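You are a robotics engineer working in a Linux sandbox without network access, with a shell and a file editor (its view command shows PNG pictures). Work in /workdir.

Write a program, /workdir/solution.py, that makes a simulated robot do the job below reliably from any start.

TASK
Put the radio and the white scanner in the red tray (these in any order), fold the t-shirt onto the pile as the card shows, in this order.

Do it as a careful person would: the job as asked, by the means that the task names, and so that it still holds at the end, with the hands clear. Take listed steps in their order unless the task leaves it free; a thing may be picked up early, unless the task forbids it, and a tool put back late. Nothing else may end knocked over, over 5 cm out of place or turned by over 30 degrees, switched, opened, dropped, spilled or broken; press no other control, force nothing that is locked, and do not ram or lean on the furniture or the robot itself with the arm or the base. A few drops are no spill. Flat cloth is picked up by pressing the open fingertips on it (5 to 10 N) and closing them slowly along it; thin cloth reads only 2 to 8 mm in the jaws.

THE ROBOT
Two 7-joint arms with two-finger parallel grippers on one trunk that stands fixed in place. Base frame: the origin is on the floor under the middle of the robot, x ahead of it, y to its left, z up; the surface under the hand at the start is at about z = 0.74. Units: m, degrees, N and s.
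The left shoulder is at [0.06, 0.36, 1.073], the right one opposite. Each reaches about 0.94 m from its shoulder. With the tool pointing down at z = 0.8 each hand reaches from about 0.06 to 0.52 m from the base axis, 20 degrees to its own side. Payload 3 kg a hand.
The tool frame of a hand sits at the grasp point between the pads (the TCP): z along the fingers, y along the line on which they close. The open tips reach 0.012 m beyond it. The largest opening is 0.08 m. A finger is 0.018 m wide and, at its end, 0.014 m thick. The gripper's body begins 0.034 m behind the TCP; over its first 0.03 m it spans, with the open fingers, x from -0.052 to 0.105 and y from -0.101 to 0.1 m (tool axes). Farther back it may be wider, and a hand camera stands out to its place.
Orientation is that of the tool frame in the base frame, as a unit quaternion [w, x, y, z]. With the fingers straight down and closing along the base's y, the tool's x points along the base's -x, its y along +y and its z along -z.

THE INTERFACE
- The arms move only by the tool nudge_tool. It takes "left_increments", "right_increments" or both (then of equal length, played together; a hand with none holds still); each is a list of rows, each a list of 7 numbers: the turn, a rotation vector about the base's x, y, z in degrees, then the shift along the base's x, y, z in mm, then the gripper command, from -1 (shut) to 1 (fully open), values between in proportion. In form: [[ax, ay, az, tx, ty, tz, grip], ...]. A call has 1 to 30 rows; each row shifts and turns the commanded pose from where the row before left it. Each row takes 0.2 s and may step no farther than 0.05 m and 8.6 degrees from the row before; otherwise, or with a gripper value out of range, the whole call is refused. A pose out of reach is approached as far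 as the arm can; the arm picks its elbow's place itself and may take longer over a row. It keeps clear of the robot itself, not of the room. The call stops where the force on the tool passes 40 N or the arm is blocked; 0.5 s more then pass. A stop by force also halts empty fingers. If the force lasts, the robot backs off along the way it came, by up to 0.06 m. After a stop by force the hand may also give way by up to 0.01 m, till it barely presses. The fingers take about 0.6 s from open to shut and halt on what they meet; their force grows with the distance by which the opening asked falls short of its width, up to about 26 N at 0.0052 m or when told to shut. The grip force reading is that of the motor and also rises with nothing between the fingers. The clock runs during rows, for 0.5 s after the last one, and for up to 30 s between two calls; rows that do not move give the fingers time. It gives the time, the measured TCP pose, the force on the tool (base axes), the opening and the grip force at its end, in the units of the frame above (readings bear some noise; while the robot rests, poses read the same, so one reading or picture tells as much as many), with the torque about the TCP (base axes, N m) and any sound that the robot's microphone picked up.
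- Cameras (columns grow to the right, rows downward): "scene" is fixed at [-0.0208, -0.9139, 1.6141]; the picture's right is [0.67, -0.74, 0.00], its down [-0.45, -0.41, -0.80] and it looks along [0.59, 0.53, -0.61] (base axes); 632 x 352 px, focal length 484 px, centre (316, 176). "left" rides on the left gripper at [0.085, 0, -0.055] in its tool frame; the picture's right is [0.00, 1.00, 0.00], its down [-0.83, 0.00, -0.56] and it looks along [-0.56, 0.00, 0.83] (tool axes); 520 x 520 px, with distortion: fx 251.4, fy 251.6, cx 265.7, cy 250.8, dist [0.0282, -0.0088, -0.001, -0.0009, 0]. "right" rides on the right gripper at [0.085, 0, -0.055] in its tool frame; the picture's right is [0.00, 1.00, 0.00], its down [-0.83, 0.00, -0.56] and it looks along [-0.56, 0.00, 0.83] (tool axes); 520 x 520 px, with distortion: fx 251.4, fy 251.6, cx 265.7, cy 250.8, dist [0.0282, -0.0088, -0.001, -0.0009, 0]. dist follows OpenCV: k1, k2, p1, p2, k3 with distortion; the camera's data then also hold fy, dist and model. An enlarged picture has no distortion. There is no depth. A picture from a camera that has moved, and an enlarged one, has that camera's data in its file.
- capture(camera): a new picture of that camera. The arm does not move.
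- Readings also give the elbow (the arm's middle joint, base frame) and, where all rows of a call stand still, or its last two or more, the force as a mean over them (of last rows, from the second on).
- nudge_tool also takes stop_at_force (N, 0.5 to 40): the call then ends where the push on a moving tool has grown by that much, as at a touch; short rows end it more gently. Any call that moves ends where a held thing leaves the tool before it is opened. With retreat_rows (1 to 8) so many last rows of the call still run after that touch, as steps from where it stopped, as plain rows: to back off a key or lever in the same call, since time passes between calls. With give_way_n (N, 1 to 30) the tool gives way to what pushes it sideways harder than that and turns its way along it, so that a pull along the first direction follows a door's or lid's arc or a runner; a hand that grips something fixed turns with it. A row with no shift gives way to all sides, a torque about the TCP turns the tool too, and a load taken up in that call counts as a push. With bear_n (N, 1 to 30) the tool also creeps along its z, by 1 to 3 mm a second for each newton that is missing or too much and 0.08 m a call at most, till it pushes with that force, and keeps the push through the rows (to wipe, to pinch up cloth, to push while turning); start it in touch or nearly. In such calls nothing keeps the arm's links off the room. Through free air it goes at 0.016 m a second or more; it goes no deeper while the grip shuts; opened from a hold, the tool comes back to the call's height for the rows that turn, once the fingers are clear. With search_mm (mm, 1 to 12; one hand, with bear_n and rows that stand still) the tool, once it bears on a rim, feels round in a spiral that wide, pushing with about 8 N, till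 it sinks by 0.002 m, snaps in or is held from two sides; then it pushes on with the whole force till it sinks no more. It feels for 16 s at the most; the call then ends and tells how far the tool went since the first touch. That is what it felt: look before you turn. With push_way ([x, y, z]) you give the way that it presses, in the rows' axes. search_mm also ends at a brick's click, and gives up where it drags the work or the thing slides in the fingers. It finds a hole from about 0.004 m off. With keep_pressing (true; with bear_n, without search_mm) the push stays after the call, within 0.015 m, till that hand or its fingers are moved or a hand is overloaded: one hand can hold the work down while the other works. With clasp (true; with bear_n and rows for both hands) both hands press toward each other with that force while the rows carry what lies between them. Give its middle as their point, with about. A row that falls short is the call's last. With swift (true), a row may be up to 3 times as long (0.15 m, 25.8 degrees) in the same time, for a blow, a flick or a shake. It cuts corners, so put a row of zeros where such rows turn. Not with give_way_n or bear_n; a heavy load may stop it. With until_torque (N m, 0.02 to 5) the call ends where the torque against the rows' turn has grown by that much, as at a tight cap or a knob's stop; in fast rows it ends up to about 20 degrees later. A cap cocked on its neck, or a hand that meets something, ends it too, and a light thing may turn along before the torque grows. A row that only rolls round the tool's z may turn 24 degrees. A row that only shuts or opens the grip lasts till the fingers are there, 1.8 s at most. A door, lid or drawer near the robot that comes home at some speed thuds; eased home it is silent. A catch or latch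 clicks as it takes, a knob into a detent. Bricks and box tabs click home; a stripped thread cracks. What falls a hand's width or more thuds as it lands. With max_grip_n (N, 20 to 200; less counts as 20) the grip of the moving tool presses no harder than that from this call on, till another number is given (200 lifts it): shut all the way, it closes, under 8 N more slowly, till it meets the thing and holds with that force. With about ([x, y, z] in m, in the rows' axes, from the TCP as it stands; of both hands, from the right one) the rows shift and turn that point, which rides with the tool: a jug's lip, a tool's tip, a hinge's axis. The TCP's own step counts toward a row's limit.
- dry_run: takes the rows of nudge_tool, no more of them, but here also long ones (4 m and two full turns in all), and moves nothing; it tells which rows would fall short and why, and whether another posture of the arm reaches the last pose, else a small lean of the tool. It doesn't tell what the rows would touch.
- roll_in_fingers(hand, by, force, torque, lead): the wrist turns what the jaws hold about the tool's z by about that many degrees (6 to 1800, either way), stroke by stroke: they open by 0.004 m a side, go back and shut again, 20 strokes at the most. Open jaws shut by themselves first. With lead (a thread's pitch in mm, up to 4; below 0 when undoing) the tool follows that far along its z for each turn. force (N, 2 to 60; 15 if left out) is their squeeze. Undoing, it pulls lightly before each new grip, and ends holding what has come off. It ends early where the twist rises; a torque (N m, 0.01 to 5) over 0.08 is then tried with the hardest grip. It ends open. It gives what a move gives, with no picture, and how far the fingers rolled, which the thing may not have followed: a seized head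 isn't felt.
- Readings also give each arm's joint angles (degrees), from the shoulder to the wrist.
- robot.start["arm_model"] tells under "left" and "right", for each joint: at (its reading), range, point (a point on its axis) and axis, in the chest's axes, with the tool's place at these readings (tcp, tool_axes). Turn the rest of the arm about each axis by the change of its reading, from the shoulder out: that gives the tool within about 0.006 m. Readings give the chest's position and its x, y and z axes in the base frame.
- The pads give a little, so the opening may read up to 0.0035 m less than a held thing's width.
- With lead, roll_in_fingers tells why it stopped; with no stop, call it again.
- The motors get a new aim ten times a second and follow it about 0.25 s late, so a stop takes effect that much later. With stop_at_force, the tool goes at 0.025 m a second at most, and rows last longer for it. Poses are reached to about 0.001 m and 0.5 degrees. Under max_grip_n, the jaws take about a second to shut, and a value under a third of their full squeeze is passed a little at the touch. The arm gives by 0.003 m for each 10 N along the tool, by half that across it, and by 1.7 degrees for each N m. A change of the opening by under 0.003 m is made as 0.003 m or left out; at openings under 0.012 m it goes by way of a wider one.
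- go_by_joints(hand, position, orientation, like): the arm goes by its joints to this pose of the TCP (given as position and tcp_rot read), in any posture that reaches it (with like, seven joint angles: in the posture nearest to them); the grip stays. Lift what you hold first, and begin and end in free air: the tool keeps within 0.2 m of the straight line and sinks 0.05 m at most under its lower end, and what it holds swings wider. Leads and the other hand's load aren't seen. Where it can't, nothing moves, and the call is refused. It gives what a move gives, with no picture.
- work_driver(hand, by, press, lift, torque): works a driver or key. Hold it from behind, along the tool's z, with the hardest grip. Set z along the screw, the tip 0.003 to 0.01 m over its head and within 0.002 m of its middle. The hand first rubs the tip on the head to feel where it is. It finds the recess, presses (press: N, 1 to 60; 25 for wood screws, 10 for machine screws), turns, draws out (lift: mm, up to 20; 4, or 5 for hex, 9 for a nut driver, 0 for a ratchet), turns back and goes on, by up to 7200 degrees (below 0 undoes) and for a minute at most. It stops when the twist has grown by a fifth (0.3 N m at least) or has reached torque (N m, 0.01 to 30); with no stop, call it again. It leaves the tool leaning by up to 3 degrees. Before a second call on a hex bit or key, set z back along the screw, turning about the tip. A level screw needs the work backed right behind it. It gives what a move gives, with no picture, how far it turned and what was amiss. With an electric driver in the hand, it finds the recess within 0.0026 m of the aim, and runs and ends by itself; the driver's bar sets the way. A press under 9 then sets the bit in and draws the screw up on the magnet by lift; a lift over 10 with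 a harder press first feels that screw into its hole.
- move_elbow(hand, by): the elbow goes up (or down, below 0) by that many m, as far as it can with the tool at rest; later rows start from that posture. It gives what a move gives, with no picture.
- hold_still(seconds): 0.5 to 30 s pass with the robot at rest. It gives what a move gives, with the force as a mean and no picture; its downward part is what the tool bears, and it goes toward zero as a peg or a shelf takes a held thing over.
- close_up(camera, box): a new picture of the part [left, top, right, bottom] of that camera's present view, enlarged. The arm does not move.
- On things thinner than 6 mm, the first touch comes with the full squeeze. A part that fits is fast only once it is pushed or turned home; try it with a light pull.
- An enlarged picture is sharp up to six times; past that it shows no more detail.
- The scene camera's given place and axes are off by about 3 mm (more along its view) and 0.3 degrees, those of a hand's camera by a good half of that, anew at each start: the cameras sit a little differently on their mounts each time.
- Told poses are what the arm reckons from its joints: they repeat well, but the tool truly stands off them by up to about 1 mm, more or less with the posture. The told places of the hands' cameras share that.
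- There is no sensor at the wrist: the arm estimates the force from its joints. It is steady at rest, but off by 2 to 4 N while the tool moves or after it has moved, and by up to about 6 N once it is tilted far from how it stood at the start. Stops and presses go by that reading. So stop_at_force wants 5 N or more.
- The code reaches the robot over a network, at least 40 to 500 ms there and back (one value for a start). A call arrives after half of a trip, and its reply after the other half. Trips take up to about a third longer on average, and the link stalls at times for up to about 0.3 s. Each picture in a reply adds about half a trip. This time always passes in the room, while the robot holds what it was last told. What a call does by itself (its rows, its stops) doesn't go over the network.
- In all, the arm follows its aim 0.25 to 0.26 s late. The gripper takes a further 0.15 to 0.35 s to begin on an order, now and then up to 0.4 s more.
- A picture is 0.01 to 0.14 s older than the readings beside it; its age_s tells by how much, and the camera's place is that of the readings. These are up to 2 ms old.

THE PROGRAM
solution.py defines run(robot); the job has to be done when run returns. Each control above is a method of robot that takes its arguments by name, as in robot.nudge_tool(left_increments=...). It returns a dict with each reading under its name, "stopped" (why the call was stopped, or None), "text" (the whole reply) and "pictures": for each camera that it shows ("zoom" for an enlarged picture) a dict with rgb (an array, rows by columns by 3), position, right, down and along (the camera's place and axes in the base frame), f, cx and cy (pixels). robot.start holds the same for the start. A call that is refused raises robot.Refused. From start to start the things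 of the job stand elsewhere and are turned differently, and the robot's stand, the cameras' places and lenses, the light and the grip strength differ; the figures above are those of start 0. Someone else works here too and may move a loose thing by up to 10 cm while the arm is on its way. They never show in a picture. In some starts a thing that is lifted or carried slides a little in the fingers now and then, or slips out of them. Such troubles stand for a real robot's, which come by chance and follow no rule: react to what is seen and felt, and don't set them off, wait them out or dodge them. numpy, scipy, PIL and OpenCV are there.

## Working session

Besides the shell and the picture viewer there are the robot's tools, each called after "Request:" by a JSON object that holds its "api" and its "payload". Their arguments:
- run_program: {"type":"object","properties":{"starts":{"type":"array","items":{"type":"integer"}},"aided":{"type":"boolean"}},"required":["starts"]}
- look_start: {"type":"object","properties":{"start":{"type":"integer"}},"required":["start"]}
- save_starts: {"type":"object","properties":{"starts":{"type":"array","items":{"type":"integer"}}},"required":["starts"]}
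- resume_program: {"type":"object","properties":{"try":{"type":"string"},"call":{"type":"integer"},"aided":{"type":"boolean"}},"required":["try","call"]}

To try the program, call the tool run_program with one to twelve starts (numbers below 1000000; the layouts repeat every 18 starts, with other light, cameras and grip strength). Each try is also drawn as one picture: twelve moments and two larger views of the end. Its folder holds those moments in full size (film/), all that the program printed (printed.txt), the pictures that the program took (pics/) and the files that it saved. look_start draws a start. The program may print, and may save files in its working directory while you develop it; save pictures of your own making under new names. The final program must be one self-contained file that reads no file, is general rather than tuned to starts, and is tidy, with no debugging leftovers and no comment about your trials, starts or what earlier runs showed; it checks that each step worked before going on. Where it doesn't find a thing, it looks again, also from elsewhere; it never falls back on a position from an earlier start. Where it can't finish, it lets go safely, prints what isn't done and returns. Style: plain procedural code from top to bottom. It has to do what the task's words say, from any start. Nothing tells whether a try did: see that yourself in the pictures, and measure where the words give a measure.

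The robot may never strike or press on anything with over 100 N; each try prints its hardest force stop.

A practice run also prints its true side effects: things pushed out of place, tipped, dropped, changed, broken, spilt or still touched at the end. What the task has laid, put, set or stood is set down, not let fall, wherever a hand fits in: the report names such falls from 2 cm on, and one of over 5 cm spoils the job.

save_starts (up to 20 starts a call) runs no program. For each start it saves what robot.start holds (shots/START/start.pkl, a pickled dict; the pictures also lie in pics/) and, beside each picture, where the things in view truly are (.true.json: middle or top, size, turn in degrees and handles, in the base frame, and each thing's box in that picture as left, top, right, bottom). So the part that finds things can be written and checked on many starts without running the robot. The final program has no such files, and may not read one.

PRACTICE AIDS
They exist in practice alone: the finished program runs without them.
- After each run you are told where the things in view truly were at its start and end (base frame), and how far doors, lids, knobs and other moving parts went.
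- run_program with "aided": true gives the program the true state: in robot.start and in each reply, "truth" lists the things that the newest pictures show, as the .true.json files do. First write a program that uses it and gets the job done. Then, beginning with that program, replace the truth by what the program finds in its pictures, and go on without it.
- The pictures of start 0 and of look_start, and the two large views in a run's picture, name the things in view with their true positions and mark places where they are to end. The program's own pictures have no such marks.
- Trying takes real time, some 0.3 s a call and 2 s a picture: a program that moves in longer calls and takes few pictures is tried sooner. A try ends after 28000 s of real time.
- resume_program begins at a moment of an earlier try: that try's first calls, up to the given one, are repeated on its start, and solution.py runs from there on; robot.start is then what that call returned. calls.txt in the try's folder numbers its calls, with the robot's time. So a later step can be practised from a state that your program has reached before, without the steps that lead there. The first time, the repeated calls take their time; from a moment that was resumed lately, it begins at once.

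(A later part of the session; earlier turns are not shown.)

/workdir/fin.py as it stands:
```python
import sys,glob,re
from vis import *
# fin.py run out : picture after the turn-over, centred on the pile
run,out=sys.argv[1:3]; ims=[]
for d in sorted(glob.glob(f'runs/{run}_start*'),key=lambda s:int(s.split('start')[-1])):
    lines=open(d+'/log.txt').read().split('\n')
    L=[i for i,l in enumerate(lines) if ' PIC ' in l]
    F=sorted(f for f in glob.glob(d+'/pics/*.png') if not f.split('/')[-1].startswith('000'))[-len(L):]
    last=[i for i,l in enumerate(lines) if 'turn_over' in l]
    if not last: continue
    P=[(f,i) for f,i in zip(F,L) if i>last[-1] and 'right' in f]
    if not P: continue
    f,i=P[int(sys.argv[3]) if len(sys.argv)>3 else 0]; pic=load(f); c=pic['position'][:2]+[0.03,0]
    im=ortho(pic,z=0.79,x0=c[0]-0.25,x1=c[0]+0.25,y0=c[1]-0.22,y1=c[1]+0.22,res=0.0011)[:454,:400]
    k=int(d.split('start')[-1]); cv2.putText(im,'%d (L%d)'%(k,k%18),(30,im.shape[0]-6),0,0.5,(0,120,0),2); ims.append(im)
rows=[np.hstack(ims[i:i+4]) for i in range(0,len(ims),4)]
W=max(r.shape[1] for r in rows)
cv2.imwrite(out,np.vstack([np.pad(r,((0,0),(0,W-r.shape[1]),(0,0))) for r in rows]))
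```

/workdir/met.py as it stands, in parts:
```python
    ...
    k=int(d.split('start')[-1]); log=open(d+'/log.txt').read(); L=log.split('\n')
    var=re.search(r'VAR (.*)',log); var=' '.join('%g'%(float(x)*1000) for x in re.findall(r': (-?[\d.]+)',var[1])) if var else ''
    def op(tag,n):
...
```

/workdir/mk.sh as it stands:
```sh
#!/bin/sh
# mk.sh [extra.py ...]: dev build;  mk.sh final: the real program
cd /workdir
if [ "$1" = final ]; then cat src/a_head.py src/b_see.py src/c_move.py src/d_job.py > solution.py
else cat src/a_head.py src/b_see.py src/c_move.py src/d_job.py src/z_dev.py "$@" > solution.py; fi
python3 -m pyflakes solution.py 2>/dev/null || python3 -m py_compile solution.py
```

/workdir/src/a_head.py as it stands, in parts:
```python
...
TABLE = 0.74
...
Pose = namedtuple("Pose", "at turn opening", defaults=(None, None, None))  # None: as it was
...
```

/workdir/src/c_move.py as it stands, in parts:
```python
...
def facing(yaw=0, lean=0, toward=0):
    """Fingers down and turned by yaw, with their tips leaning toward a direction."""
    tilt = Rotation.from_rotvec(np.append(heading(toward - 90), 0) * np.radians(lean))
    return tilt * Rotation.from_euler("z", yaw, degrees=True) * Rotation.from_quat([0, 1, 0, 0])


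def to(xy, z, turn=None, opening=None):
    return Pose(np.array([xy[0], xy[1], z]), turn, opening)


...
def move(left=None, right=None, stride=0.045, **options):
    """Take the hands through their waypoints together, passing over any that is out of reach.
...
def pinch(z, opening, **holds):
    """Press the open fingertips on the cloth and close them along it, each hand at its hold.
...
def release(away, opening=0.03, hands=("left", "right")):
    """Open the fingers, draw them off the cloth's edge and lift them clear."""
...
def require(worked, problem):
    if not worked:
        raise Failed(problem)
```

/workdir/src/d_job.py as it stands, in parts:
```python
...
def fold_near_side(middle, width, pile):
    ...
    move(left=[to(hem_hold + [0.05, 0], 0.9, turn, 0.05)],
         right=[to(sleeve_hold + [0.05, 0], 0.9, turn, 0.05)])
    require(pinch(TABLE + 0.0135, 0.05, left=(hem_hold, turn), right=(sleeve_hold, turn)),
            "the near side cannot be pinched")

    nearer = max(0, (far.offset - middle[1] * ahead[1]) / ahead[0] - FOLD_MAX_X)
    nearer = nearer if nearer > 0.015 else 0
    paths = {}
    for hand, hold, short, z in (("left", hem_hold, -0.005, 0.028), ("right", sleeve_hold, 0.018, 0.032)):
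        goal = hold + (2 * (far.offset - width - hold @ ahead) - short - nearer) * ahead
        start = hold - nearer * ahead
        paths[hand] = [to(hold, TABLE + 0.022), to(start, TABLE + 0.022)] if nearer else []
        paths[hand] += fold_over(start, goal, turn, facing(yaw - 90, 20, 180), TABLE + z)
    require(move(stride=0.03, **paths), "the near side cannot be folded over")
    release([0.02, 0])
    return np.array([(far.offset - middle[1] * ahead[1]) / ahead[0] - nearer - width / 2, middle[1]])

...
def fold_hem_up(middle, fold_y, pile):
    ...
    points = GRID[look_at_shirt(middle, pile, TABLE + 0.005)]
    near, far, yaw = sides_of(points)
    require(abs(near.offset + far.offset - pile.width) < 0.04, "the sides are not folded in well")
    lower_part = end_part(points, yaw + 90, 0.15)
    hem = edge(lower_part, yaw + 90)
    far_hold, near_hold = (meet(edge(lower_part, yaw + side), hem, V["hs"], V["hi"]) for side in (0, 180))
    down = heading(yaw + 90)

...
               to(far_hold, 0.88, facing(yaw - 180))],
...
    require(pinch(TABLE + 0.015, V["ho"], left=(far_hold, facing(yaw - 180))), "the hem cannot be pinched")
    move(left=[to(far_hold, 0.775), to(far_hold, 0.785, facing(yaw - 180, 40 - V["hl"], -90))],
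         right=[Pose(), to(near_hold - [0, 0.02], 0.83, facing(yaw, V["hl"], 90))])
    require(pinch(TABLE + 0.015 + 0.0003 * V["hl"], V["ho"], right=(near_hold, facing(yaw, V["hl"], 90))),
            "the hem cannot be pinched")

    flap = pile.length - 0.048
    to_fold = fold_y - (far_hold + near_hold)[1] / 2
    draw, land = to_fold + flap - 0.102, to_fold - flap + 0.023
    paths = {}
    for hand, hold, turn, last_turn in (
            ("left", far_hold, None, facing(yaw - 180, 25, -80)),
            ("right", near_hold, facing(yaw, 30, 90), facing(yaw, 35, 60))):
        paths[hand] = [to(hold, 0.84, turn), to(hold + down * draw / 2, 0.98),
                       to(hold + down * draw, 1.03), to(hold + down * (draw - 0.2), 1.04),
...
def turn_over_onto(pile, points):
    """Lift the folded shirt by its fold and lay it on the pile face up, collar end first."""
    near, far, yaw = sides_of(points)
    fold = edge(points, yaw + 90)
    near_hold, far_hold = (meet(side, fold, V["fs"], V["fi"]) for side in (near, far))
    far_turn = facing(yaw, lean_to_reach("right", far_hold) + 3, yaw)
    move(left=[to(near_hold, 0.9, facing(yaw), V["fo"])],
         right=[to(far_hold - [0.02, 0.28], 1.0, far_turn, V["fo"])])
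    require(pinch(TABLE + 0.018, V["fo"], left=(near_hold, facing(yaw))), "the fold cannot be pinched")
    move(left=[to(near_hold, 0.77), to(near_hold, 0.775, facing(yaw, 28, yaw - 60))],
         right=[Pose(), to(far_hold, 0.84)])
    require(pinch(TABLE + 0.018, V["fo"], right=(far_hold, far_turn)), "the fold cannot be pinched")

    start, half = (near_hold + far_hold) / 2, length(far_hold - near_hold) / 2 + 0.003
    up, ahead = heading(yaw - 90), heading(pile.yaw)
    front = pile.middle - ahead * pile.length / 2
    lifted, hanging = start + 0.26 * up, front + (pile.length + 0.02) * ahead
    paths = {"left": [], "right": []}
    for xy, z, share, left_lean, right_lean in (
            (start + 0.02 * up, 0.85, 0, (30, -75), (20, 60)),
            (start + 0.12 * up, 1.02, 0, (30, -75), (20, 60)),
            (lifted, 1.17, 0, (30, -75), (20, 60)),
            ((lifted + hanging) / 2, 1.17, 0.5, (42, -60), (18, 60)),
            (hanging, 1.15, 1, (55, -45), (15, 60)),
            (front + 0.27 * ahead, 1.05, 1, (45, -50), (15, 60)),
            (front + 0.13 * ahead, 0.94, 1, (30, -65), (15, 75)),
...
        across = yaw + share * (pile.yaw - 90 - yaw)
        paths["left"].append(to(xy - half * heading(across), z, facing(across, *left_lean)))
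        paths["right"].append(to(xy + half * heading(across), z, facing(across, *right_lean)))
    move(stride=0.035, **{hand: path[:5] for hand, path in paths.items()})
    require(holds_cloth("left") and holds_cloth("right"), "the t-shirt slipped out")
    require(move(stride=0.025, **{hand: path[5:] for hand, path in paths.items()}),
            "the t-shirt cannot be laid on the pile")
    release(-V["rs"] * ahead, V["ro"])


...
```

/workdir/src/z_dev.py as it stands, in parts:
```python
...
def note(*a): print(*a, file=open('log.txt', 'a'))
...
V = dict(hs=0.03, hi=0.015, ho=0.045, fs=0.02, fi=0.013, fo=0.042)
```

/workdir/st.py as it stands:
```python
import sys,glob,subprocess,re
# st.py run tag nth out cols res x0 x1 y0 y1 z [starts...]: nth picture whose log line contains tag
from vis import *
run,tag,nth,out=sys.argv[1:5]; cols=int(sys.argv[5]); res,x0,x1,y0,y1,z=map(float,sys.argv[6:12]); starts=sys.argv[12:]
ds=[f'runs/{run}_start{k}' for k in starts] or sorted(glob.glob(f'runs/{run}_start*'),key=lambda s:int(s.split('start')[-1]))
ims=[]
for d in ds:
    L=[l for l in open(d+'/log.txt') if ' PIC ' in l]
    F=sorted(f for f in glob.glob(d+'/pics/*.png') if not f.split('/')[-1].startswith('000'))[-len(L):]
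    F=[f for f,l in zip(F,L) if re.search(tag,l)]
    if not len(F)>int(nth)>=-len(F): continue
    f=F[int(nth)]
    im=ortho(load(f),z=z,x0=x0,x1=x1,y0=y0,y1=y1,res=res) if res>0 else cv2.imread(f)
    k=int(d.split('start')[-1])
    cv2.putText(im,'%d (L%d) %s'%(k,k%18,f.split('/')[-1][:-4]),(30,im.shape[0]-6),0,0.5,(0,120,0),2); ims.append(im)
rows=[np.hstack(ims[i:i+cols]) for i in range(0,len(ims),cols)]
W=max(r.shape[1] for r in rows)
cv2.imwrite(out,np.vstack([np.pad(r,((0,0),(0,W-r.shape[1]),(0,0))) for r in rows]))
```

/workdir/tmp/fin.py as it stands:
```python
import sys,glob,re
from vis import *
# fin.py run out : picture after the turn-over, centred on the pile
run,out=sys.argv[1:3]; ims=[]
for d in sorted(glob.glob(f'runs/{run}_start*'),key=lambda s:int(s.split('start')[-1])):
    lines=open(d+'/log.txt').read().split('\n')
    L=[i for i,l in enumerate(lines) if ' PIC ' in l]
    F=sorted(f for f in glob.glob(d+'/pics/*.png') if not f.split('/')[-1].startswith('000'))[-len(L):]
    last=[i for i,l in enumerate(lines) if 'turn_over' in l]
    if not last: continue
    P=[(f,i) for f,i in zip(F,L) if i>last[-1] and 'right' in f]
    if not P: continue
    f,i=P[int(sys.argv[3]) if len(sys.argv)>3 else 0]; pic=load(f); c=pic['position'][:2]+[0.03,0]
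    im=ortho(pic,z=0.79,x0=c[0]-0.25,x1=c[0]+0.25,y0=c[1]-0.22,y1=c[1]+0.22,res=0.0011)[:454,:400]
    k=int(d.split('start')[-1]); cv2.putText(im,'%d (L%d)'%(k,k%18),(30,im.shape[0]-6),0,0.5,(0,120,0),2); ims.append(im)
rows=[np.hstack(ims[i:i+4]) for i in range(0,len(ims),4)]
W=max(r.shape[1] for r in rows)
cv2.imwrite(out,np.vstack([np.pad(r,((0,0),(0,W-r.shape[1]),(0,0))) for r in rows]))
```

View /workdir/tmp/fin.png

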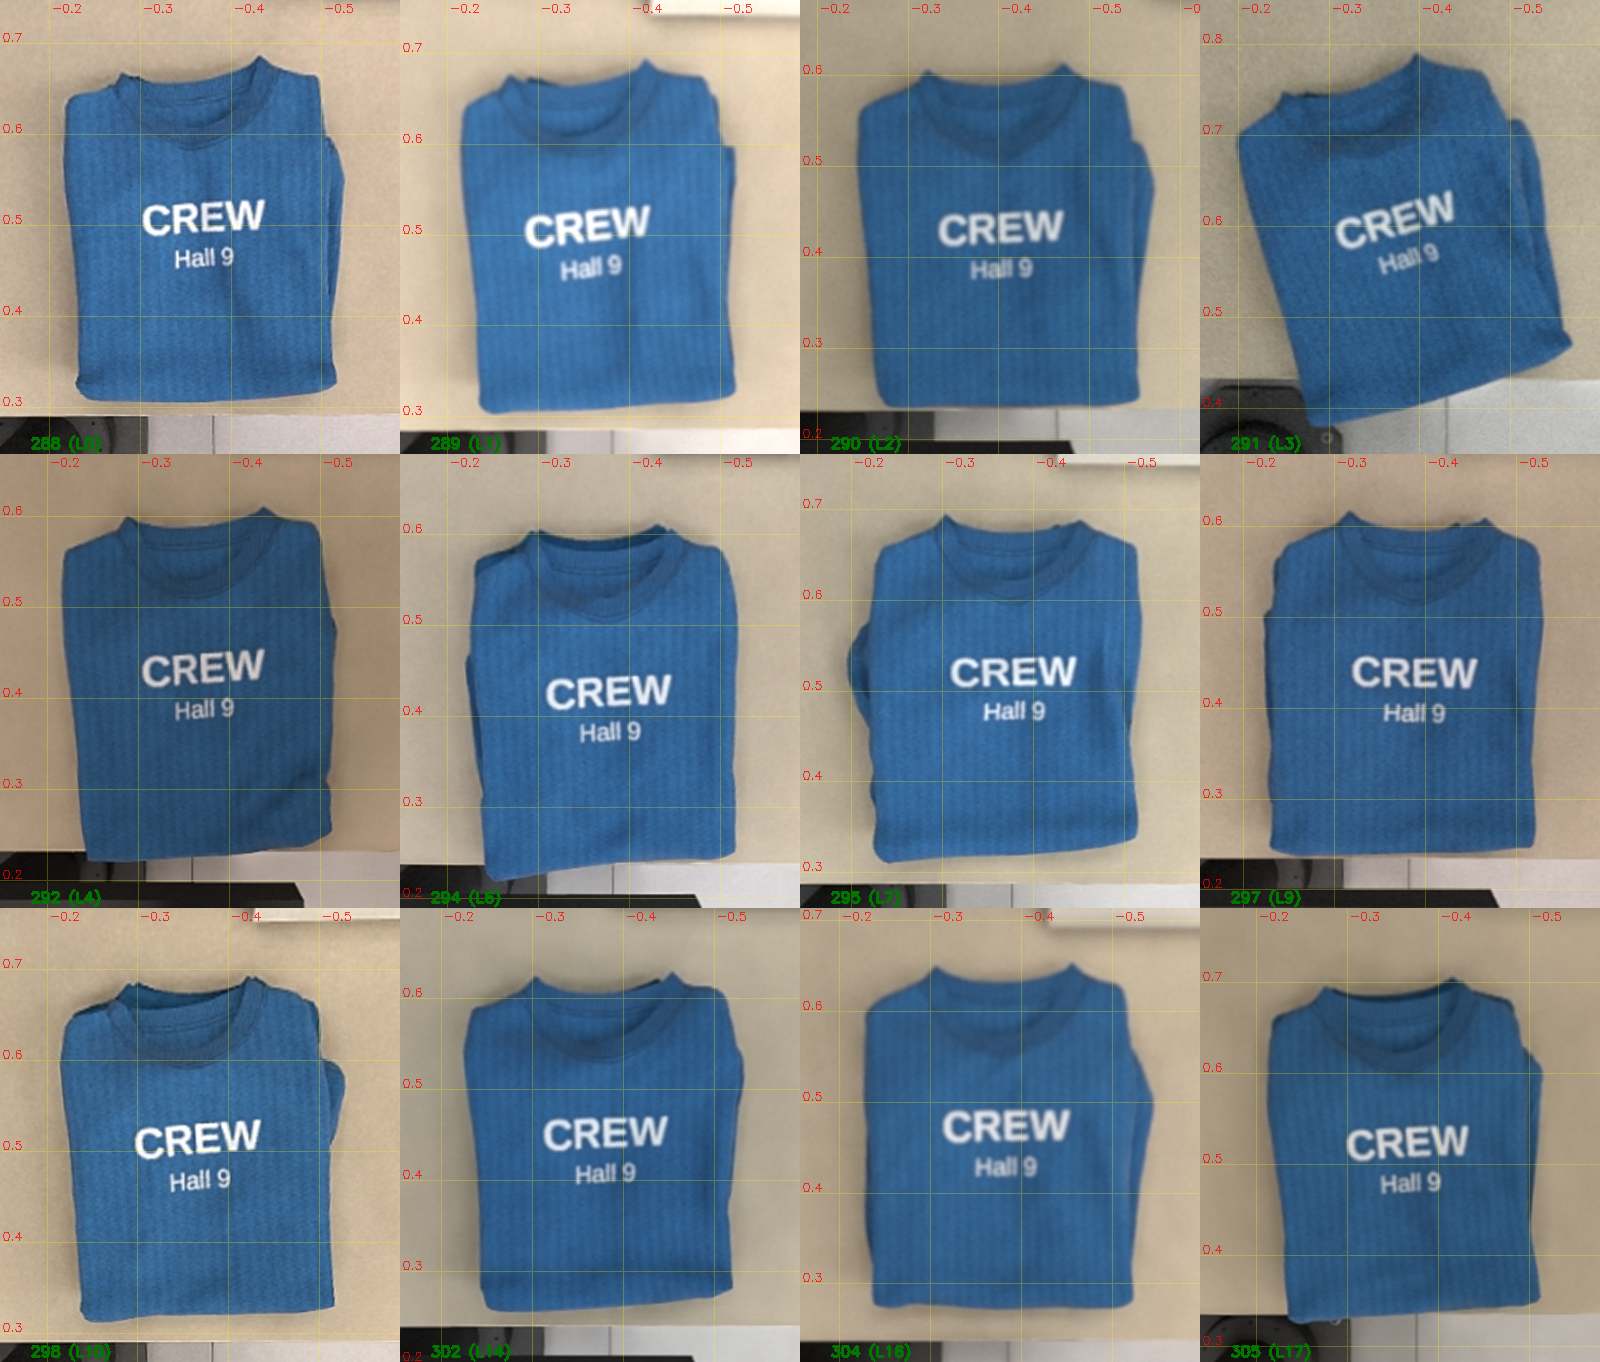

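View /workdir/tmp/pk.png

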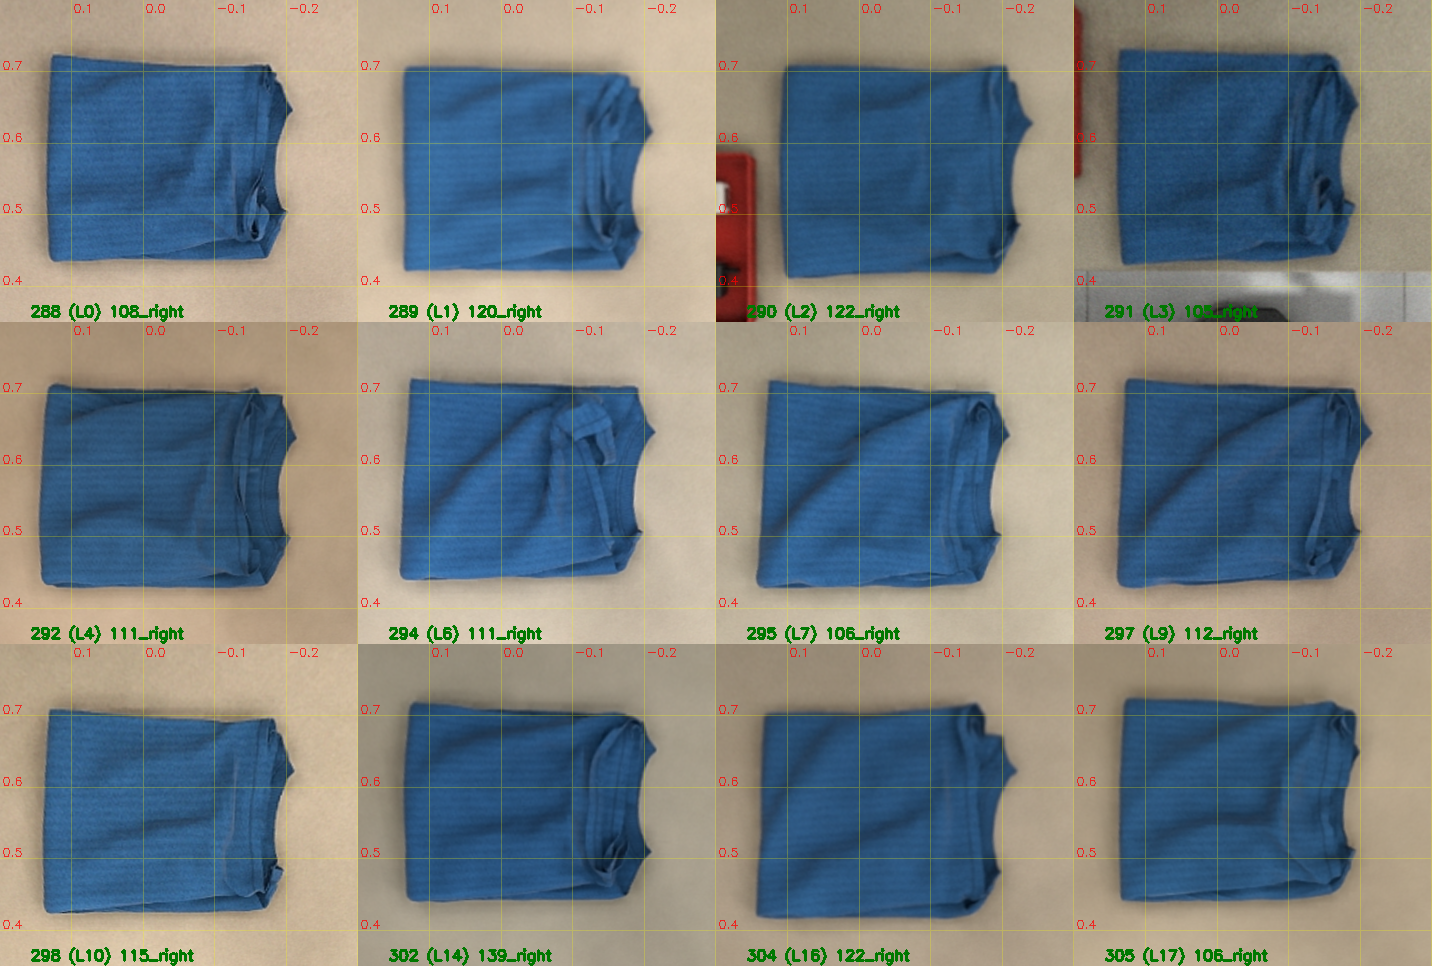

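```bash
cd /workdir
python3 st.py 021 fold_hem_up -1 tmp/pk.png 3 0.0014 0.38 0.78 -0.5 0.32 0.745
```

```text
(no output)
```

View /workdir/tmp/pk.png

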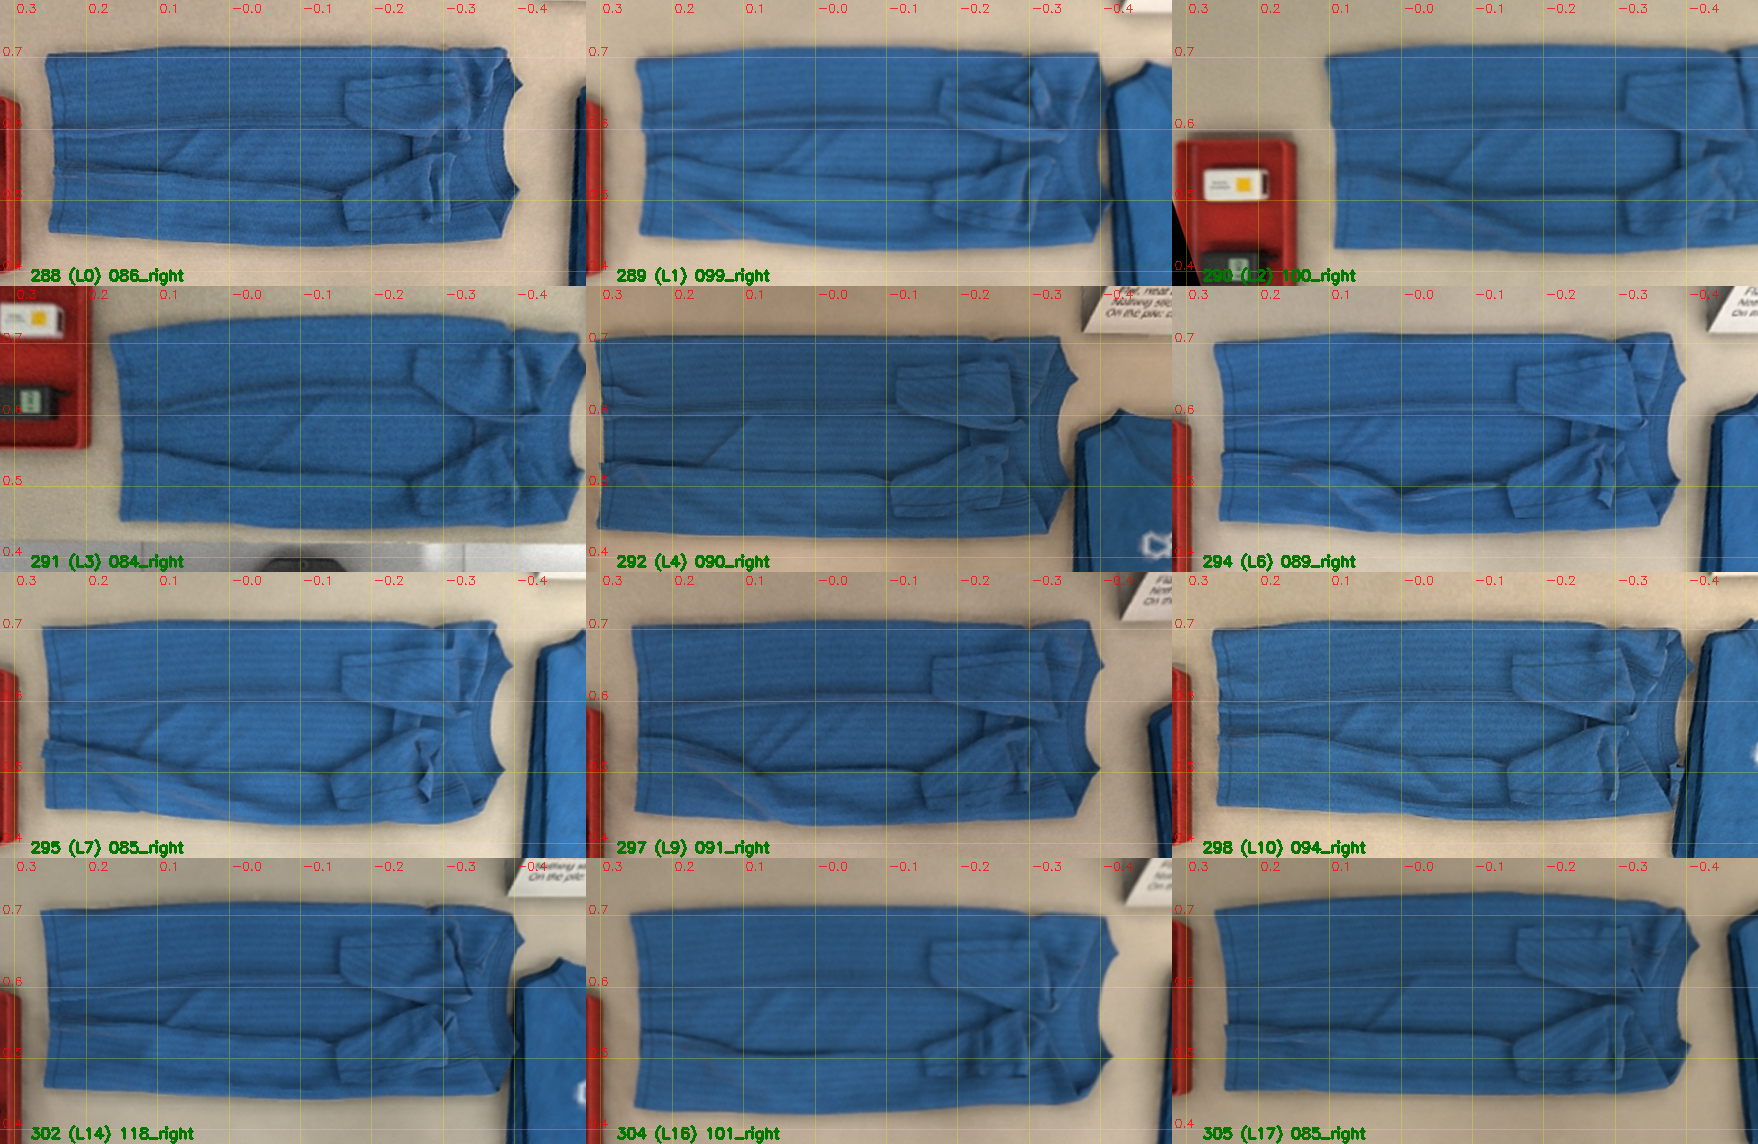

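```bash
cd /workdir; python3 - <<'E'
s=open('src/d_job.py').read()
old=s[s.index('    move(left=[to(far_hold + [-0.13, 0.11]'):s.index('    flap = pile.length')]
new='''    far_turn, near_turn = facing(yaw - 180, V["hl"], yaw - 90), facing(yaw, V["hl"], yaw - 90)
    move(left=[to(far_hold + [-0.13, 0.11], 1.0, facing(-90), V["ho"]), to(far_hold, 0.88, far_turn)],
         right=[to(near_hold - [0, 0.34], 1.0, facing(yaw), V["ho"]), to(near_hold - [0, 0.25], 0.92)])
    z = TABLE + 0.0135 + np.sin(np.radians(V["hl"])) * V["ho"] / 3
    require(pinch(z, V["ho"], left=(far_hold, far_turn)), "the hem cannot be pinched")
    move(left=[to(far_hold, 0.77), to(far_hold, 0.775, facing(yaw - 180, 40, -90))],
         right=[Pose(), to(near_hold - [0, 0.02], 0.83)])
    require(pinch(z, V["ho"], right=(near_hold, near_turn)), "the hem cannot be pinched")

'''
s=s.replace(old,new).replace('flap = pile.length - 0.048','flap = pile.length - 0.033 - V["hi"]')
s=s.replace('''            (front + (0.03 + V["fi"]) * ahead, 0.85, 1, (20, -90), (15, 90)),
            (front + (0.007 + 0.8 * V["fi"]) * ahead, 0.808, 1, (20, -90), (15, 90))):''','''            (front + 0.06 * ahead, 0.85, 1, (22, -90 - inward), (18, 90 + inward)),
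            (front + 0.033 * ahead, 0.808, 1, (22, -90 - inward), (18, 90 + inward))):''')
s=s.replace('''    paths = {"left": [], "right": []}
''','''    inward = np.interp(front[0], [0.25, 0.32], [35, 0])
    paths = {"left": [], "right": []}
''')
s=s.replace('release(-V["rs"] * ahead, V["ro"])','release(-0.045 * ahead, 0.022)').replace('V["fs"], V["fi"]','0.018, 0.023').replace('V["fo"]','0.05')
s=s.replace('(("left", hem_hold, -0.005, 0.028)','(("left", hem_hold, 0, 0.028)')
open('src/d_job.py','w').write(s)
s=open('met.py').read()
s=s.replace("'%g'%(float(x)*1000)","'%g'%(float(x)*(1000 if abs(float(x))<1 else 1))")
open('met.py','w').write(s)
E
cat > tmp/x_var.py <<'E'
def vary(K):
    i = STARTS.index(K)
    V.clear()
    V.update(hs=0.016, hi=[0.015,0.02][i//2%2], ho=[0.045,0.055][i//2%2], hl=[5,9][i%2])
    note('VAR', V)
STARTS = [306, 307, 309, 310, 311, 312, 314, 315, 316, 317, 318, 319]
E
./mk.sh tmp/x_var.py
```

```text
(no output)
```

Request:
{"api": "run_program", "payload": {"starts": [306,307,309,310,311,312,314,315,316,317,318,319], "aided": true}}

```text
start 306: the program ran to its end; ended at 278 s after 118 calls; force stops 0; side effects: none; picture: runs/022_start306/film.png
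truly, at the start (base frame, m): radio middle [0.536, 0.11, 0.753], turned 100.0 degrees; red tray top [0.52, 0.37, 0.744], turned -90.0 degrees; white scanner middle [0.646, 0.198, 0.751], turned 91.0 degrees; blue t-shirt middle [0.598, -0.207, 0.762], its own corners (two of the hem, then the upper outer ends) [[0.565, -0.283, 0.743], [0.381, -0.166, 0.742], [0.73, 0.066, 0.748], [0.513, -0.348, 0.741]], the middle of its top edge [0.802, -0.24, 0.742], 37% lying open; red tray middle [0.52, 0.37, 0.755], turned -90.0 degrees
truly, at the end (base frame, m): radio middle [0.573, 0.368, 0.757], turned 90.0 degrees; red tray top [0.52, 0.37, 0.744], turned -90.0 degrees; white scanner middle [0.459, 0.372, 0.755], turned 90.0 degrees; blue t-shirt middle [0.466, -0.625, 0.791], its own corners (two of the hem, then the upper outer ends) [[0.581, -0.546, 0.791], [0.595, -0.738, 0.782], [0.567, -0.715, 0.797], [0.552, -0.546, 0.792]], the middle of its top edge [0.655, -0.622, 0.781], 31% lying open; folded blue t-shirt middle [0.501, -0.623, 0.769], turned -90.0 degrees; folded blue t-shirt middle [0.516, -0.626, 0.749], turned -91.0 degrees; red tray middle [0.52, 0.37, 0.755], turned -90.0 degrees

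start 307: the program ran to its end; ended at 257 s after 118 calls; force stops 0; side effects: none; picture: runs/022_start307/film.png
truly, at the start (base frame, m): radio middle [0.487, 0.168, 0.753], turned -1.0 degrees; red tray top [0.52, 0.37, 0.744], turned -90.0 degrees; white scanner middle [0.767, 0.151, 0.751], turned 19.0 degrees; blue t-shirt middle [0.506, -0.213, 0.762], its own corners (two of the hem, then the upper outer ends) [[0.475, -0.29, 0.743], [0.289, -0.177, 0.742], [0.633, 0.063, 0.748], [0.424, -0.356, 0.741]], the middle of its top edge [0.712, -0.242, 0.742], 37% lying open; red tray middle [0.52, 0.37, 0.755], turned -90.0 degrees
truly, at the end (base frame, m): radio middle [0.46, 0.369, 0.757], turned -90.0 degrees; red tray top [0.52, 0.37, 0.744], turned -90.0 degrees; white scanner middle [0.574, 0.369, 0.755], turned -89.0 degrees; blue t-shirt middle [0.503, -0.551, 0.791], its own corners (two of the hem, then the upper outer ends) [[0.606, -0.444, 0.781], [0.621, -0.672, 0.783], [0.618, -0.634, 0.786], [0.583, -0.449, 0.796]], the middle of its top edge [0.707, -0.524, 0.778], 33% lying open; folded blue t-shirt middle [0.522, -0.552, 0.769], turned -85.0 degrees; folded blue t-shirt middle [0.536, -0.548, 0.749], turned -86.0 degrees; red tray middle [0.52, 0.37, 0.755], turned -90.0 degrees

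start 309: the program ran to its end; ended at 292 s after 114 calls; force stops 0; side effects: none; picture: runs/022_start309/film.png
truly, at the start (base frame, m): radio middle [0.556, -0.043, 0.753], turned -142.0 degrees; red tray top [0.67, 0.27, 0.744], turned -90.0 degrees; white scanner middle [0.706, 0.061, 0.751], turned -19.0 degrees; blue t-shirt middle [0.701, -0.306, 0.762], its own corners (two of the hem, then the upper outer ends) [[0.668, -0.382, 0.743], [0.484, -0.265, 0.742], [0.834, -0.033, 0.748], [0.615, -0.447, 0.741]], the middle of its top edge [0.905, -0.34, 0.742], 37% lying open; red tray middle [0.67, 0.27, 0.755], turned -90.0 degrees; folded blue t-shirt middle [0.666, -0.674, 0.769], turned -83.0 degrees
truly, at the end (base frame, m): radio middle [0.611, 0.267, 0.757], turned -89.0 degrees; red tray top [0.67, 0.27, 0.744], turned -90.0 degrees; white scanner middle [0.725, 0.272, 0.755], turned -90.0 degrees; blue t-shirt middle [0.622, -0.684, 0.793], its own corners (two of the hem, then the upper outer ends) [[0.745, -0.614, 0.786], [0.743, -0.738, 0.783], [0.711, -0.764, 0.806], [0.682, -0.573, 0.797]], the middle of its top edge [0.805, -0.644, 0.781], 30% lying open; folded blue t-shirt middle [0.658, -0.678, 0.769], turned -82.0 degrees; folded blue t-shirt middle [0.672, -0.673, 0.749], turned -84.0 degrees

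start 310: the program ran to its end; ended at 304 s after 118 calls; force stops 0; side effects: none; picture: runs/022_start310/film.png
truly, at the start (base frame, m): radio middle [0.388, 0.159, 0.753], turned 179.0 degrees; red tray top [0.47, 0.42, 0.744], turned -90.0 degrees; white scanner middle [0.626, 0.248, 0.751], turned -118.0 degrees; blue t-shirt middle [0.581, -0.14, 0.762], its own corners (two of the hem, then the upper outer ends) [[0.559, -0.22, 0.743], [0.36, -0.129, 0.742], [0.675, 0.149, 0.748], [0.516, -0.291, 0.741]], the middle of its top edge [0.788, -0.145, 0.742], 37% lying open; red tray middle [0.47, 0.42, 0.755], turned -90.0 degrees
truly, at the end (base frame, m): radio middle [0.414, 0.424, 0.757], turned 89.0 degrees; red tray top [0.47, 0.42, 0.744], turned -90.0 degrees; white scanner middle [0.527, 0.423, 0.755], turned -90.0 degrees; blue t-shirt middle [0.402, -0.513, 0.793], its own corners (two of the hem, then the upper outer ends) [[0.516, -0.439, 0.799], [0.542, -0.609, 0.79], [0.502, -0.6, 0.806], [0.482, -0.431, 0.795]], the middle of its top edge [0.58, -0.501, 0.781], 29% lying open; folded blue t-shirt middle [0.427, -0.508, 0.769], turned -88.0 degrees; folded blue t-shirt middle [0.443, -0.51, 0.749], turned -89.0 degrees; red tray middle [0.47, 0.42, 0.755], turned -90.0 degrees

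start 311: the program ran to its end; ended at 278 s after 114 calls; force stops 0; side effects: none; picture: runs/022_start311/film.png
truly, at the start (base frame, m): radio middle [0.477, 0.062, 0.753], turned -87.0 degrees; red tray top [0.52, 0.27, 0.744], turned -90.0 degrees; white scanner middle [0.673, 0.105, 0.751], turned 18.0 degrees; blue t-shirt middle [0.612, -0.291, 0.762], its own corners (two of the hem, then the upper outer ends) [[0.585, -0.369, 0.743], [0.393, -0.266, 0.742], [0.724, -0.009, 0.748], [0.537, -0.438, 0.741]], the middle of its top edge [0.818, -0.31, 0.742], 37% lying open; red tray middle [0.52, 0.27, 0.755], turned -90.0 degrees
truly, at the end (base frame, m): radio middle [0.464, 0.267, 0.757], turned -87.0 degrees; red tray top [0.52, 0.27, 0.744], turned -90.0 degrees; white scanner middle [0.577, 0.278, 0.755], turned -90.0 degrees; blue t-shirt middle [0.502, -0.717, 0.791], its own corners (two of the hem, then the upper outer ends) [[0.612, -0.627, 0.785], [0.636, -0.84, 0.782], [0.617, -0.807, 0.803], [0.578, -0.63, 0.79]], the middle of its top edge [0.695, -0.713, 0.781], 32% lying open; folded blue t-shirt middle [0.525, -0.712, 0.769], turned -88.0 degrees; folded blue t-shirt middle [0.538, -0.712, 0.749], turned -88.0 degrees; red tray middle [0.52, 0.27, 0.755], turned -90.0 degrees

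start 312: the program ran to its end; ended at 292 s after 130 calls; force stops 0; side effects: none; picture: runs/022_start312/film.png
truly, at the start (base frame, m): radio middle [0.431, 0.11, 0.753], turned 81.0 degrees; red tray top [0.47, 0.37, 0.744], turned -90.0 degrees; white scanner middle [0.606, 0.231, 0.751], turned 73.0 degrees; blue t-shirt middle [0.487, -0.194, 0.762], its own corners (two of the hem, then the upper outer ends) [[0.457, -0.272, 0.743], [0.268, -0.163, 0.742], [0.608, 0.084, 0.748], [0.408, -0.339, 0.741]], the middle of its top edge [0.693, -0.219, 0.742], 37% lying open; red tray middle [0.47, 0.37, 0.755], turned -90.0 degrees
truly, at the end (base frame, m): radio middle [0.409, 0.365, 0.757], turned 90.0 degrees; red tray top [0.47, 0.37, 0.744], turned -90.0 degrees; white scanner middle [0.523, 0.368, 0.755], turned 90.0 degrees; blue t-shirt middle [0.408, -0.569, 0.793], its own corners (two of the hem, then the upper outer ends) [[0.531, -0.527, 0.789], [0.539, -0.655, 0.788], [0.494, -0.648, 0.804], [0.497, -0.5, 0.802]], the middle of its top edge [0.593, -0.585, 0.781], 28% lying open; folded blue t-shirt middle [0.439, -0.569, 0.769], turned -92.0 degrees; folded blue t-shirt middle [0.454, -0.575, 0.749], turned -93.0 degrees; red tray middle [0.47, 0.37, 0.755], turned -90.0 degrees

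start 314: the program ran to its end; ended at 260 s after 114 calls; force stops 0; side effects: none; picture: runs/022_start314/film.png
truly, at the start (base frame, m): radio middle [0.546, 0.135, 0.753], turned -3.0 degrees; red tray top [0.52, 0.42, 0.744], turned -90.0 degrees; white scanner middle [0.587, 0.245, 0.751], turned -35.0 degrees; blue t-shirt middle [0.549, -0.141, 0.762], its own corners (two of the hem, then the upper outer ends) [[0.512, -0.215, 0.743], [0.335, -0.088, 0.742], [0.697, 0.123, 0.748], [0.456, -0.277, 0.741]], the middle of its top edge [0.751, -0.187, 0.742], 37% lying open; red tray middle [0.52, 0.42, 0.755], turned -90.0 degrees
truly, at the end (base frame, m): radio middle [0.578, 0.421, 0.757], turned -91.0 degrees; red tray top [0.52, 0.42, 0.744], turned -90.0 degrees; white scanner middle [0.465, 0.422, 0.755], turned -89.0 degrees; blue t-shirt middle [0.489, -0.562, 0.792], its own corners (two of the hem, then the upper outer ends) [[0.626, -0.495, 0.786], [0.628, -0.687, 0.786], [0.59, -0.651, 0.806], [0.552, -0.465, 0.792]], the middle of its top edge [0.669, -0.551, 0.781], 29% lying open; folded blue t-shirt middle [0.507, -0.561, 0.769], turned -89.0 degrees; folded blue t-shirt middle [0.521, -0.563, 0.749], turned -90.0 degrees; red tray middle [0.52, 0.42, 0.755], turned -90.0 degrees

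start 315: the program ran to its end; ended at 281 s after 118 calls; force stops 1, the hardest at 40 N; side effects: none; picture: runs/022_start315/film.png
truly, at the start (base frame, m): radio middle [0.328, 0.083, 0.753], turned 75.0 degrees; red tray top [0.47, 0.37, 0.744], turned -90.0 degrees; white scanner middle [0.434, 0.077, 0.751], turned 115.0 degrees; blue t-shirt middle [0.489, -0.215, 0.762], its own corners (two of the hem, then the upper outer ends) [[0.457, -0.292, 0.743], [0.272, -0.177, 0.742], [0.618, 0.06, 0.748], [0.406, -0.357, 0.741]], the middle of its top edge [0.694, -0.246, 0.742], 37% lying open; red tray middle [0.47, 0.37, 0.755], turned -90.0 degrees
truly, at the end (base frame, m): radio middle [0.41, 0.375, 0.757], turned 89.0 degrees; red tray top [0.47, 0.37, 0.744], turned -90.0 degrees; white scanner middle [0.524, 0.377, 0.755], turned 90.0 degrees; blue t-shirt middle [0.403, -0.635, 0.791], its own corners (two of the hem, then the upper outer ends) [[0.518, -0.557, 0.79], [0.555, -0.731, 0.782], [0.519, -0.692, 0.797], [0.463, -0.532, 0.798]], the middle of its top edge [0.579, -0.597, 0.781], 30% lying open; folded blue t-shirt middle [0.456, -0.624, 0.769], turned -82.0 degrees; folded blue t-shirt middle [0.469, -0.618, 0.749], turned -83.0 degrees; red tray middle [0.47, 0.37, 0.755], turned -90.0 degrees

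start 316: the program ran to its end; ended at 274 s after 117 calls; force stops 0; side effects: none; picture: runs/022_start316/film.png
truly, at the start (base frame, m): radio middle [0.434, 0.099, 0.753], turned -116.0 degrees; red tray top [0.52, 0.37, 0.744], turned -90.0 degrees; white scanner middle [0.591, 0.206, 0.751], turned 76.0 degrees; blue t-shirt middle [0.547, -0.195, 0.762], its own corners (two of the hem, then the upper outer ends) [[0.516, -0.272, 0.743], [0.329, -0.161, 0.742], [0.671, 0.082, 0.748], [0.466, -0.339, 0.741]], the middle of its top edge [0.752, -0.222, 0.742], 37% lying open; red tray middle [0.52, 0.37, 0.755], turned -90.0 degrees; folded blue t-shirt middle [0.52, -0.539, 0.769], turned -96.0 degrees
truly, at the end (base frame, m): radio middle [0.464, 0.363, 0.757], turned -89.0 degrees; red tray top [0.52, 0.37, 0.744], turned -90.0 degrees; white scanner middle [0.578, 0.374, 0.755], turned 89.0 degrees; blue t-shirt middle [0.484, -0.549, 0.792], its own corners (two of the hem, then the upper outer ends) [[0.617, -0.483, 0.784], [0.614, -0.69, 0.783], [0.554, -0.67, 0.804], [0.571, -0.467, 0.788]], the middle of its top edge [0.666, -0.575, 0.781], 30% lying open; folded blue t-shirt middle [0.51, -0.542, 0.769], turned -95.0 degrees; folded blue t-shirt middle [0.526, -0.555, 0.749], turned -97.0 degrees; red tray middle [0.52, 0.37, 0.755], turned -90.0 degrees

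start 317: the program ran to its end; ended at 284 s after 118 calls; force stops 0; side effects: none; picture: runs/022_start317/film.png
truly, at the start (base frame, m): radio middle [0.303, 0.048, 0.753], turned 151.0 degrees; red tray top [0.47, 0.22, 0.744], turned -90.0 degrees; white scanner middle [0.507, -0.018, 0.751], turned 122.0 degrees; blue t-shirt middle [0.497, -0.335, 0.762], its own corners (two of the hem, then the upper outer ends) [[0.467, -0.412, 0.743], [0.279, -0.302, 0.742], [0.619, -0.057, 0.748], [0.417, -0.479, 0.741]], the middle of its top edge [0.703, -0.361, 0.742], 37% lying open; red tray middle [0.47, 0.22, 0.755], turned -90.0 degrees
truly, at the end (base frame, m): radio middle [0.411, 0.222, 0.757], turned 90.0 degrees; red tray top [0.47, 0.22, 0.744], turned -90.0 degrees; white scanner middle [0.524, 0.221, 0.755], turned 90.0 degrees; blue t-shirt middle [0.418, -0.783, 0.792], its own corners (two of the hem, then the upper outer ends) [[0.553, -0.694, 0.782], [0.557, -0.9, 0.782], [0.506, -0.872, 0.794], [0.498, -0.688, 0.796]], the middle of its top edge [0.6, -0.768, 0.781], 31% lying open; folded blue t-shirt middle [0.452, -0.77, 0.769], turned -85.0 degrees; folded blue t-shirt middle [0.464, -0.767, 0.749], turned -85.0 degrees

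start 318: the program ran to its end; ended at 269 s after 118 calls; force stops 0; side effects: none; picture: runs/022_start318/film.png
truly, at the start (base frame, m): radio middle [0.434, 0.019, 0.753], turned 60.0 degrees; red tray top [0.47, 0.27, 0.744], turned -90.0 degrees; white scanner middle [0.603, 0.088, 0.751], turned -44.0 degrees; blue t-shirt middle [0.498, -0.302, 0.762], its own corners (two of the hem, then the upper outer ends) [[0.467, -0.379, 0.743], [0.28, -0.268, 0.742], [0.622, -0.025, 0.748], [0.417, -0.445, 0.741]], the middle of its top edge [0.703, -0.33, 0.742], 37% lying open; red tray middle [0.47, 0.27, 0.755], turned -90.0 degrees
truly, at the end (base frame, m): radio middle [0.415, 0.271, 0.757], turned 90.0 degrees; red tray top [0.47, 0.27, 0.744], turned -90.0 degrees; white scanner middle [0.527, 0.273, 0.755], turned -89.0 degrees; blue t-shirt middle [0.45, -0.695, 0.792], its own corners (two of the hem, then the upper outer ends) [[0.562, -0.615, 0.787], [0.574, -0.765, 0.795], [0.548, -0.78, 0.797], [0.524, -0.612, 0.801]], the middle of its top edge [0.631, -0.695, 0.781], 30% lying open; folded blue t-shirt middle [0.478, -0.689, 0.769], turned -88.0 degrees; folded blue t-shirt middle [0.491, -0.689, 0.749], turned -88.0 degrees; red tray middle [0.47, 0.27, 0.755], turned -90.0 degrees

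start 319: the program ran to its end; ended at 279 s after 114 calls; force stops 1, the hardest at 44 N; side effects: none; picture: runs/022_start319/film.png
truly, at the start (base frame, m): radio middle [0.402, 0.133, 0.753], turned -73.0 degrees; red tray top [0.57, 0.37, 0.744], turned -90.0 degrees; white scanner middle [0.737, 0.193, 0.751], turned -39.0 degrees; blue t-shirt middle [0.626, -0.174, 0.762], its own corners (two of the hem, then the upper outer ends) [[0.595, -0.251, 0.743], [0.409, -0.137, 0.742], [0.754, 0.101, 0.748], [0.544, -0.316, 0.741]], the middle of its top edge [0.831, -0.204, 0.742], 37% lying open; red tray middle [0.57, 0.37, 0.755], turned -90.0 degrees
truly, at the end (base frame, m): radio middle [0.512, 0.365, 0.757], turned -90.0 degrees; red tray top [0.57, 0.37, 0.744], turned -90.0 degrees; white scanner middle [0.626, 0.369, 0.755], turned -89.0 degrees; blue t-shirt middle [0.525, -0.577, 0.794], its own corners (two of the hem, then the upper outer ends) [[0.654, -0.546, 0.783], [0.633, -0.674, 0.783], [0.617, -0.665, 0.79], [0.617, -0.491, 0.803]], the middle of its top edge [0.717, -0.604, 0.781], 29% lying open; folded blue t-shirt middle [0.543, -0.577, 0.769], turned -99.0 degrees; folded blue t-shirt middle [0.557, -0.587, 0.749], turned -101.0 degrees; red tray middle [0.57, 0.37, 0.755], turned -90.0 degrees
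```

```bash
cd /workdir; python3 met.py 022; python3 fin.py 022 tmp/fin.png;  python3 st.py 022 look_at_shir -1 tmp/pk.png 4 0.0014 0.35 0.8 -0.3 0.2 0.75; grep  -e STOP -e SHORT runs/022*/log.txt | grep -v -e 'stow\|pick_up' | cut -c15-240
```

```text
306 L0 [16 15 45 5] hem 25/28 fold 53/62 stops 1 short 0
    corners [[-190,-138],[-198,133],[146,-133],[144,114]] neck [154,1] own [[80,77],[94,-115],[66,-92],[51,77]] top 35 | pile moved [1. 1.] 0 
307 L1 [16 15 45 9] hem 25/36 fold 72/65 stops 0 short 0
    corners [[-182,-137],[-174,140],[166,-121],[158,147]] neck [187,12] own [[93,100],[88,-128],[88,-90],[70,97]] top 34 | pile moved [3. 2.] 0 
309 L3 [16 20 55 5] hem 60/39 fold 68/73 stops 0 short 0
    corners [[-191,-143],[-191,140],[156,-100],[129,142]] neck [150,13] own [[95,51],[76,-71],[41,-93],[38,101]] top 39 | pile moved [0. 0.] 0 
310 L4 [16 20 55 9] hem 32/68 fold 57/67 stops 0 short 0
    corners [[-182,-138],[-195,125],[151,-132],[124,142]] neck [153,2] own [[91,66],[111,-105],[72,-95],[58,75]] top 39 | pile moved [-2. -1.] 0 
311 L5 [16 15 45 5] hem 37/37 fold 74/78 stops 0 short 0
    corners [[-166,-144],[-193,134],[159,-139],[137,130]] neck [170,-7] own [[90,82],[106,-132],[89,-98],[56,80]] top 42 | pile moved [ 6. -1.] -1 
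312 L6 [16 15 45 9] hem 28/36 fold 64/64 stops 1 short 0
    corners [[-194,-131],[-195,129],[142,-133],[151,112]] neck [154,-11] own [[90,45],[103,-82],[58,-77],[56,71]] top 40 | pile moved [-2. -2.] 0 
314 L8 [16 20 55 5] hem 43/43 fold 76/72 stops 0 short 0
    corners [[-175,-135],[-183,133],[148,-138],[148,130]] neck [162,7] own [[120,64],[119,-128],[81,-91],[47,95]] top 39 | pile moved [0. 0.] 0 
315 L9 [16 20 55 9] hem 31/44 fold 58/70 stops 2 short 0
    corners [[-207,-141],[-222,133],[128,-125],[95,142]] neck [126,10] own [[71,58],[83,-120],[53,-76],[20,90]] top 37 | pile moved [ 7. -1.] 0 
316 L10 [16 15 45 5] hem 39/36 fold 70/64 stops 1 short 0
    corners [[-180,-133],[-182,139],[141,-150],[137,106]] neck [158,-19] own [[101,68],[117,-138],[55,-124],[54,80]] top 38 | pile moved [-10.  -3.] 1 
317 L11 [16 15 45 9] hem 31/37 fold 61/65 stops 2 short 0
    corners [[-197,-147],[-193,124],[142,-122],[127,147]] neck [148,-11] own [[107,67],[93,-139],[45,-106],[53,78]] top 35 | pile moved [0. 0.] 0 
318 L12 [16 20 55 5] hem 60/36 fold 70/70 stops 1 short 0
    corners [[-179,-143],[-188,131],[145,-131],[123,142]] neck [153,-11] own [[87,71],[93,-79],[67,-93],[49,75]] top 37 | pile moved [ 3. -1.] -2 
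319 L13 [16 20 55 9] hem 66/68 fold 70/70 stops 1 short 0
    corners [[-166,-142],[-172,136],[166,-122],[192,80]] neck [176,1] own [[105,48],[104,-82],[87,-75],[60,97]] top 44 | pile moved [-20.   3.] 1 
315/log.txt: 74 fold_hem_up:624              t=154/786 l [0.68  0.222 0.773] F[1.4, -2.0, 3.5] o0.0031 r [0.45  0.214 0.83 ] F[-1.0, 0.1, 1.7] o0.0568 STOP stopped in row 7 (left hand): the force on the tool passed its limit a
319/log.txt: 70 fold_hem_up:624              t=155/824 l [0.703 0.238 0.792] F[0.7, 1.9, 0.0] o0.0064 r [0.473 0.198 0.834] F[-2.2, 1.7, -4.7] o0.0568 STOP stopped in row 7 (left hand): the force on the tool passed its limit a
```

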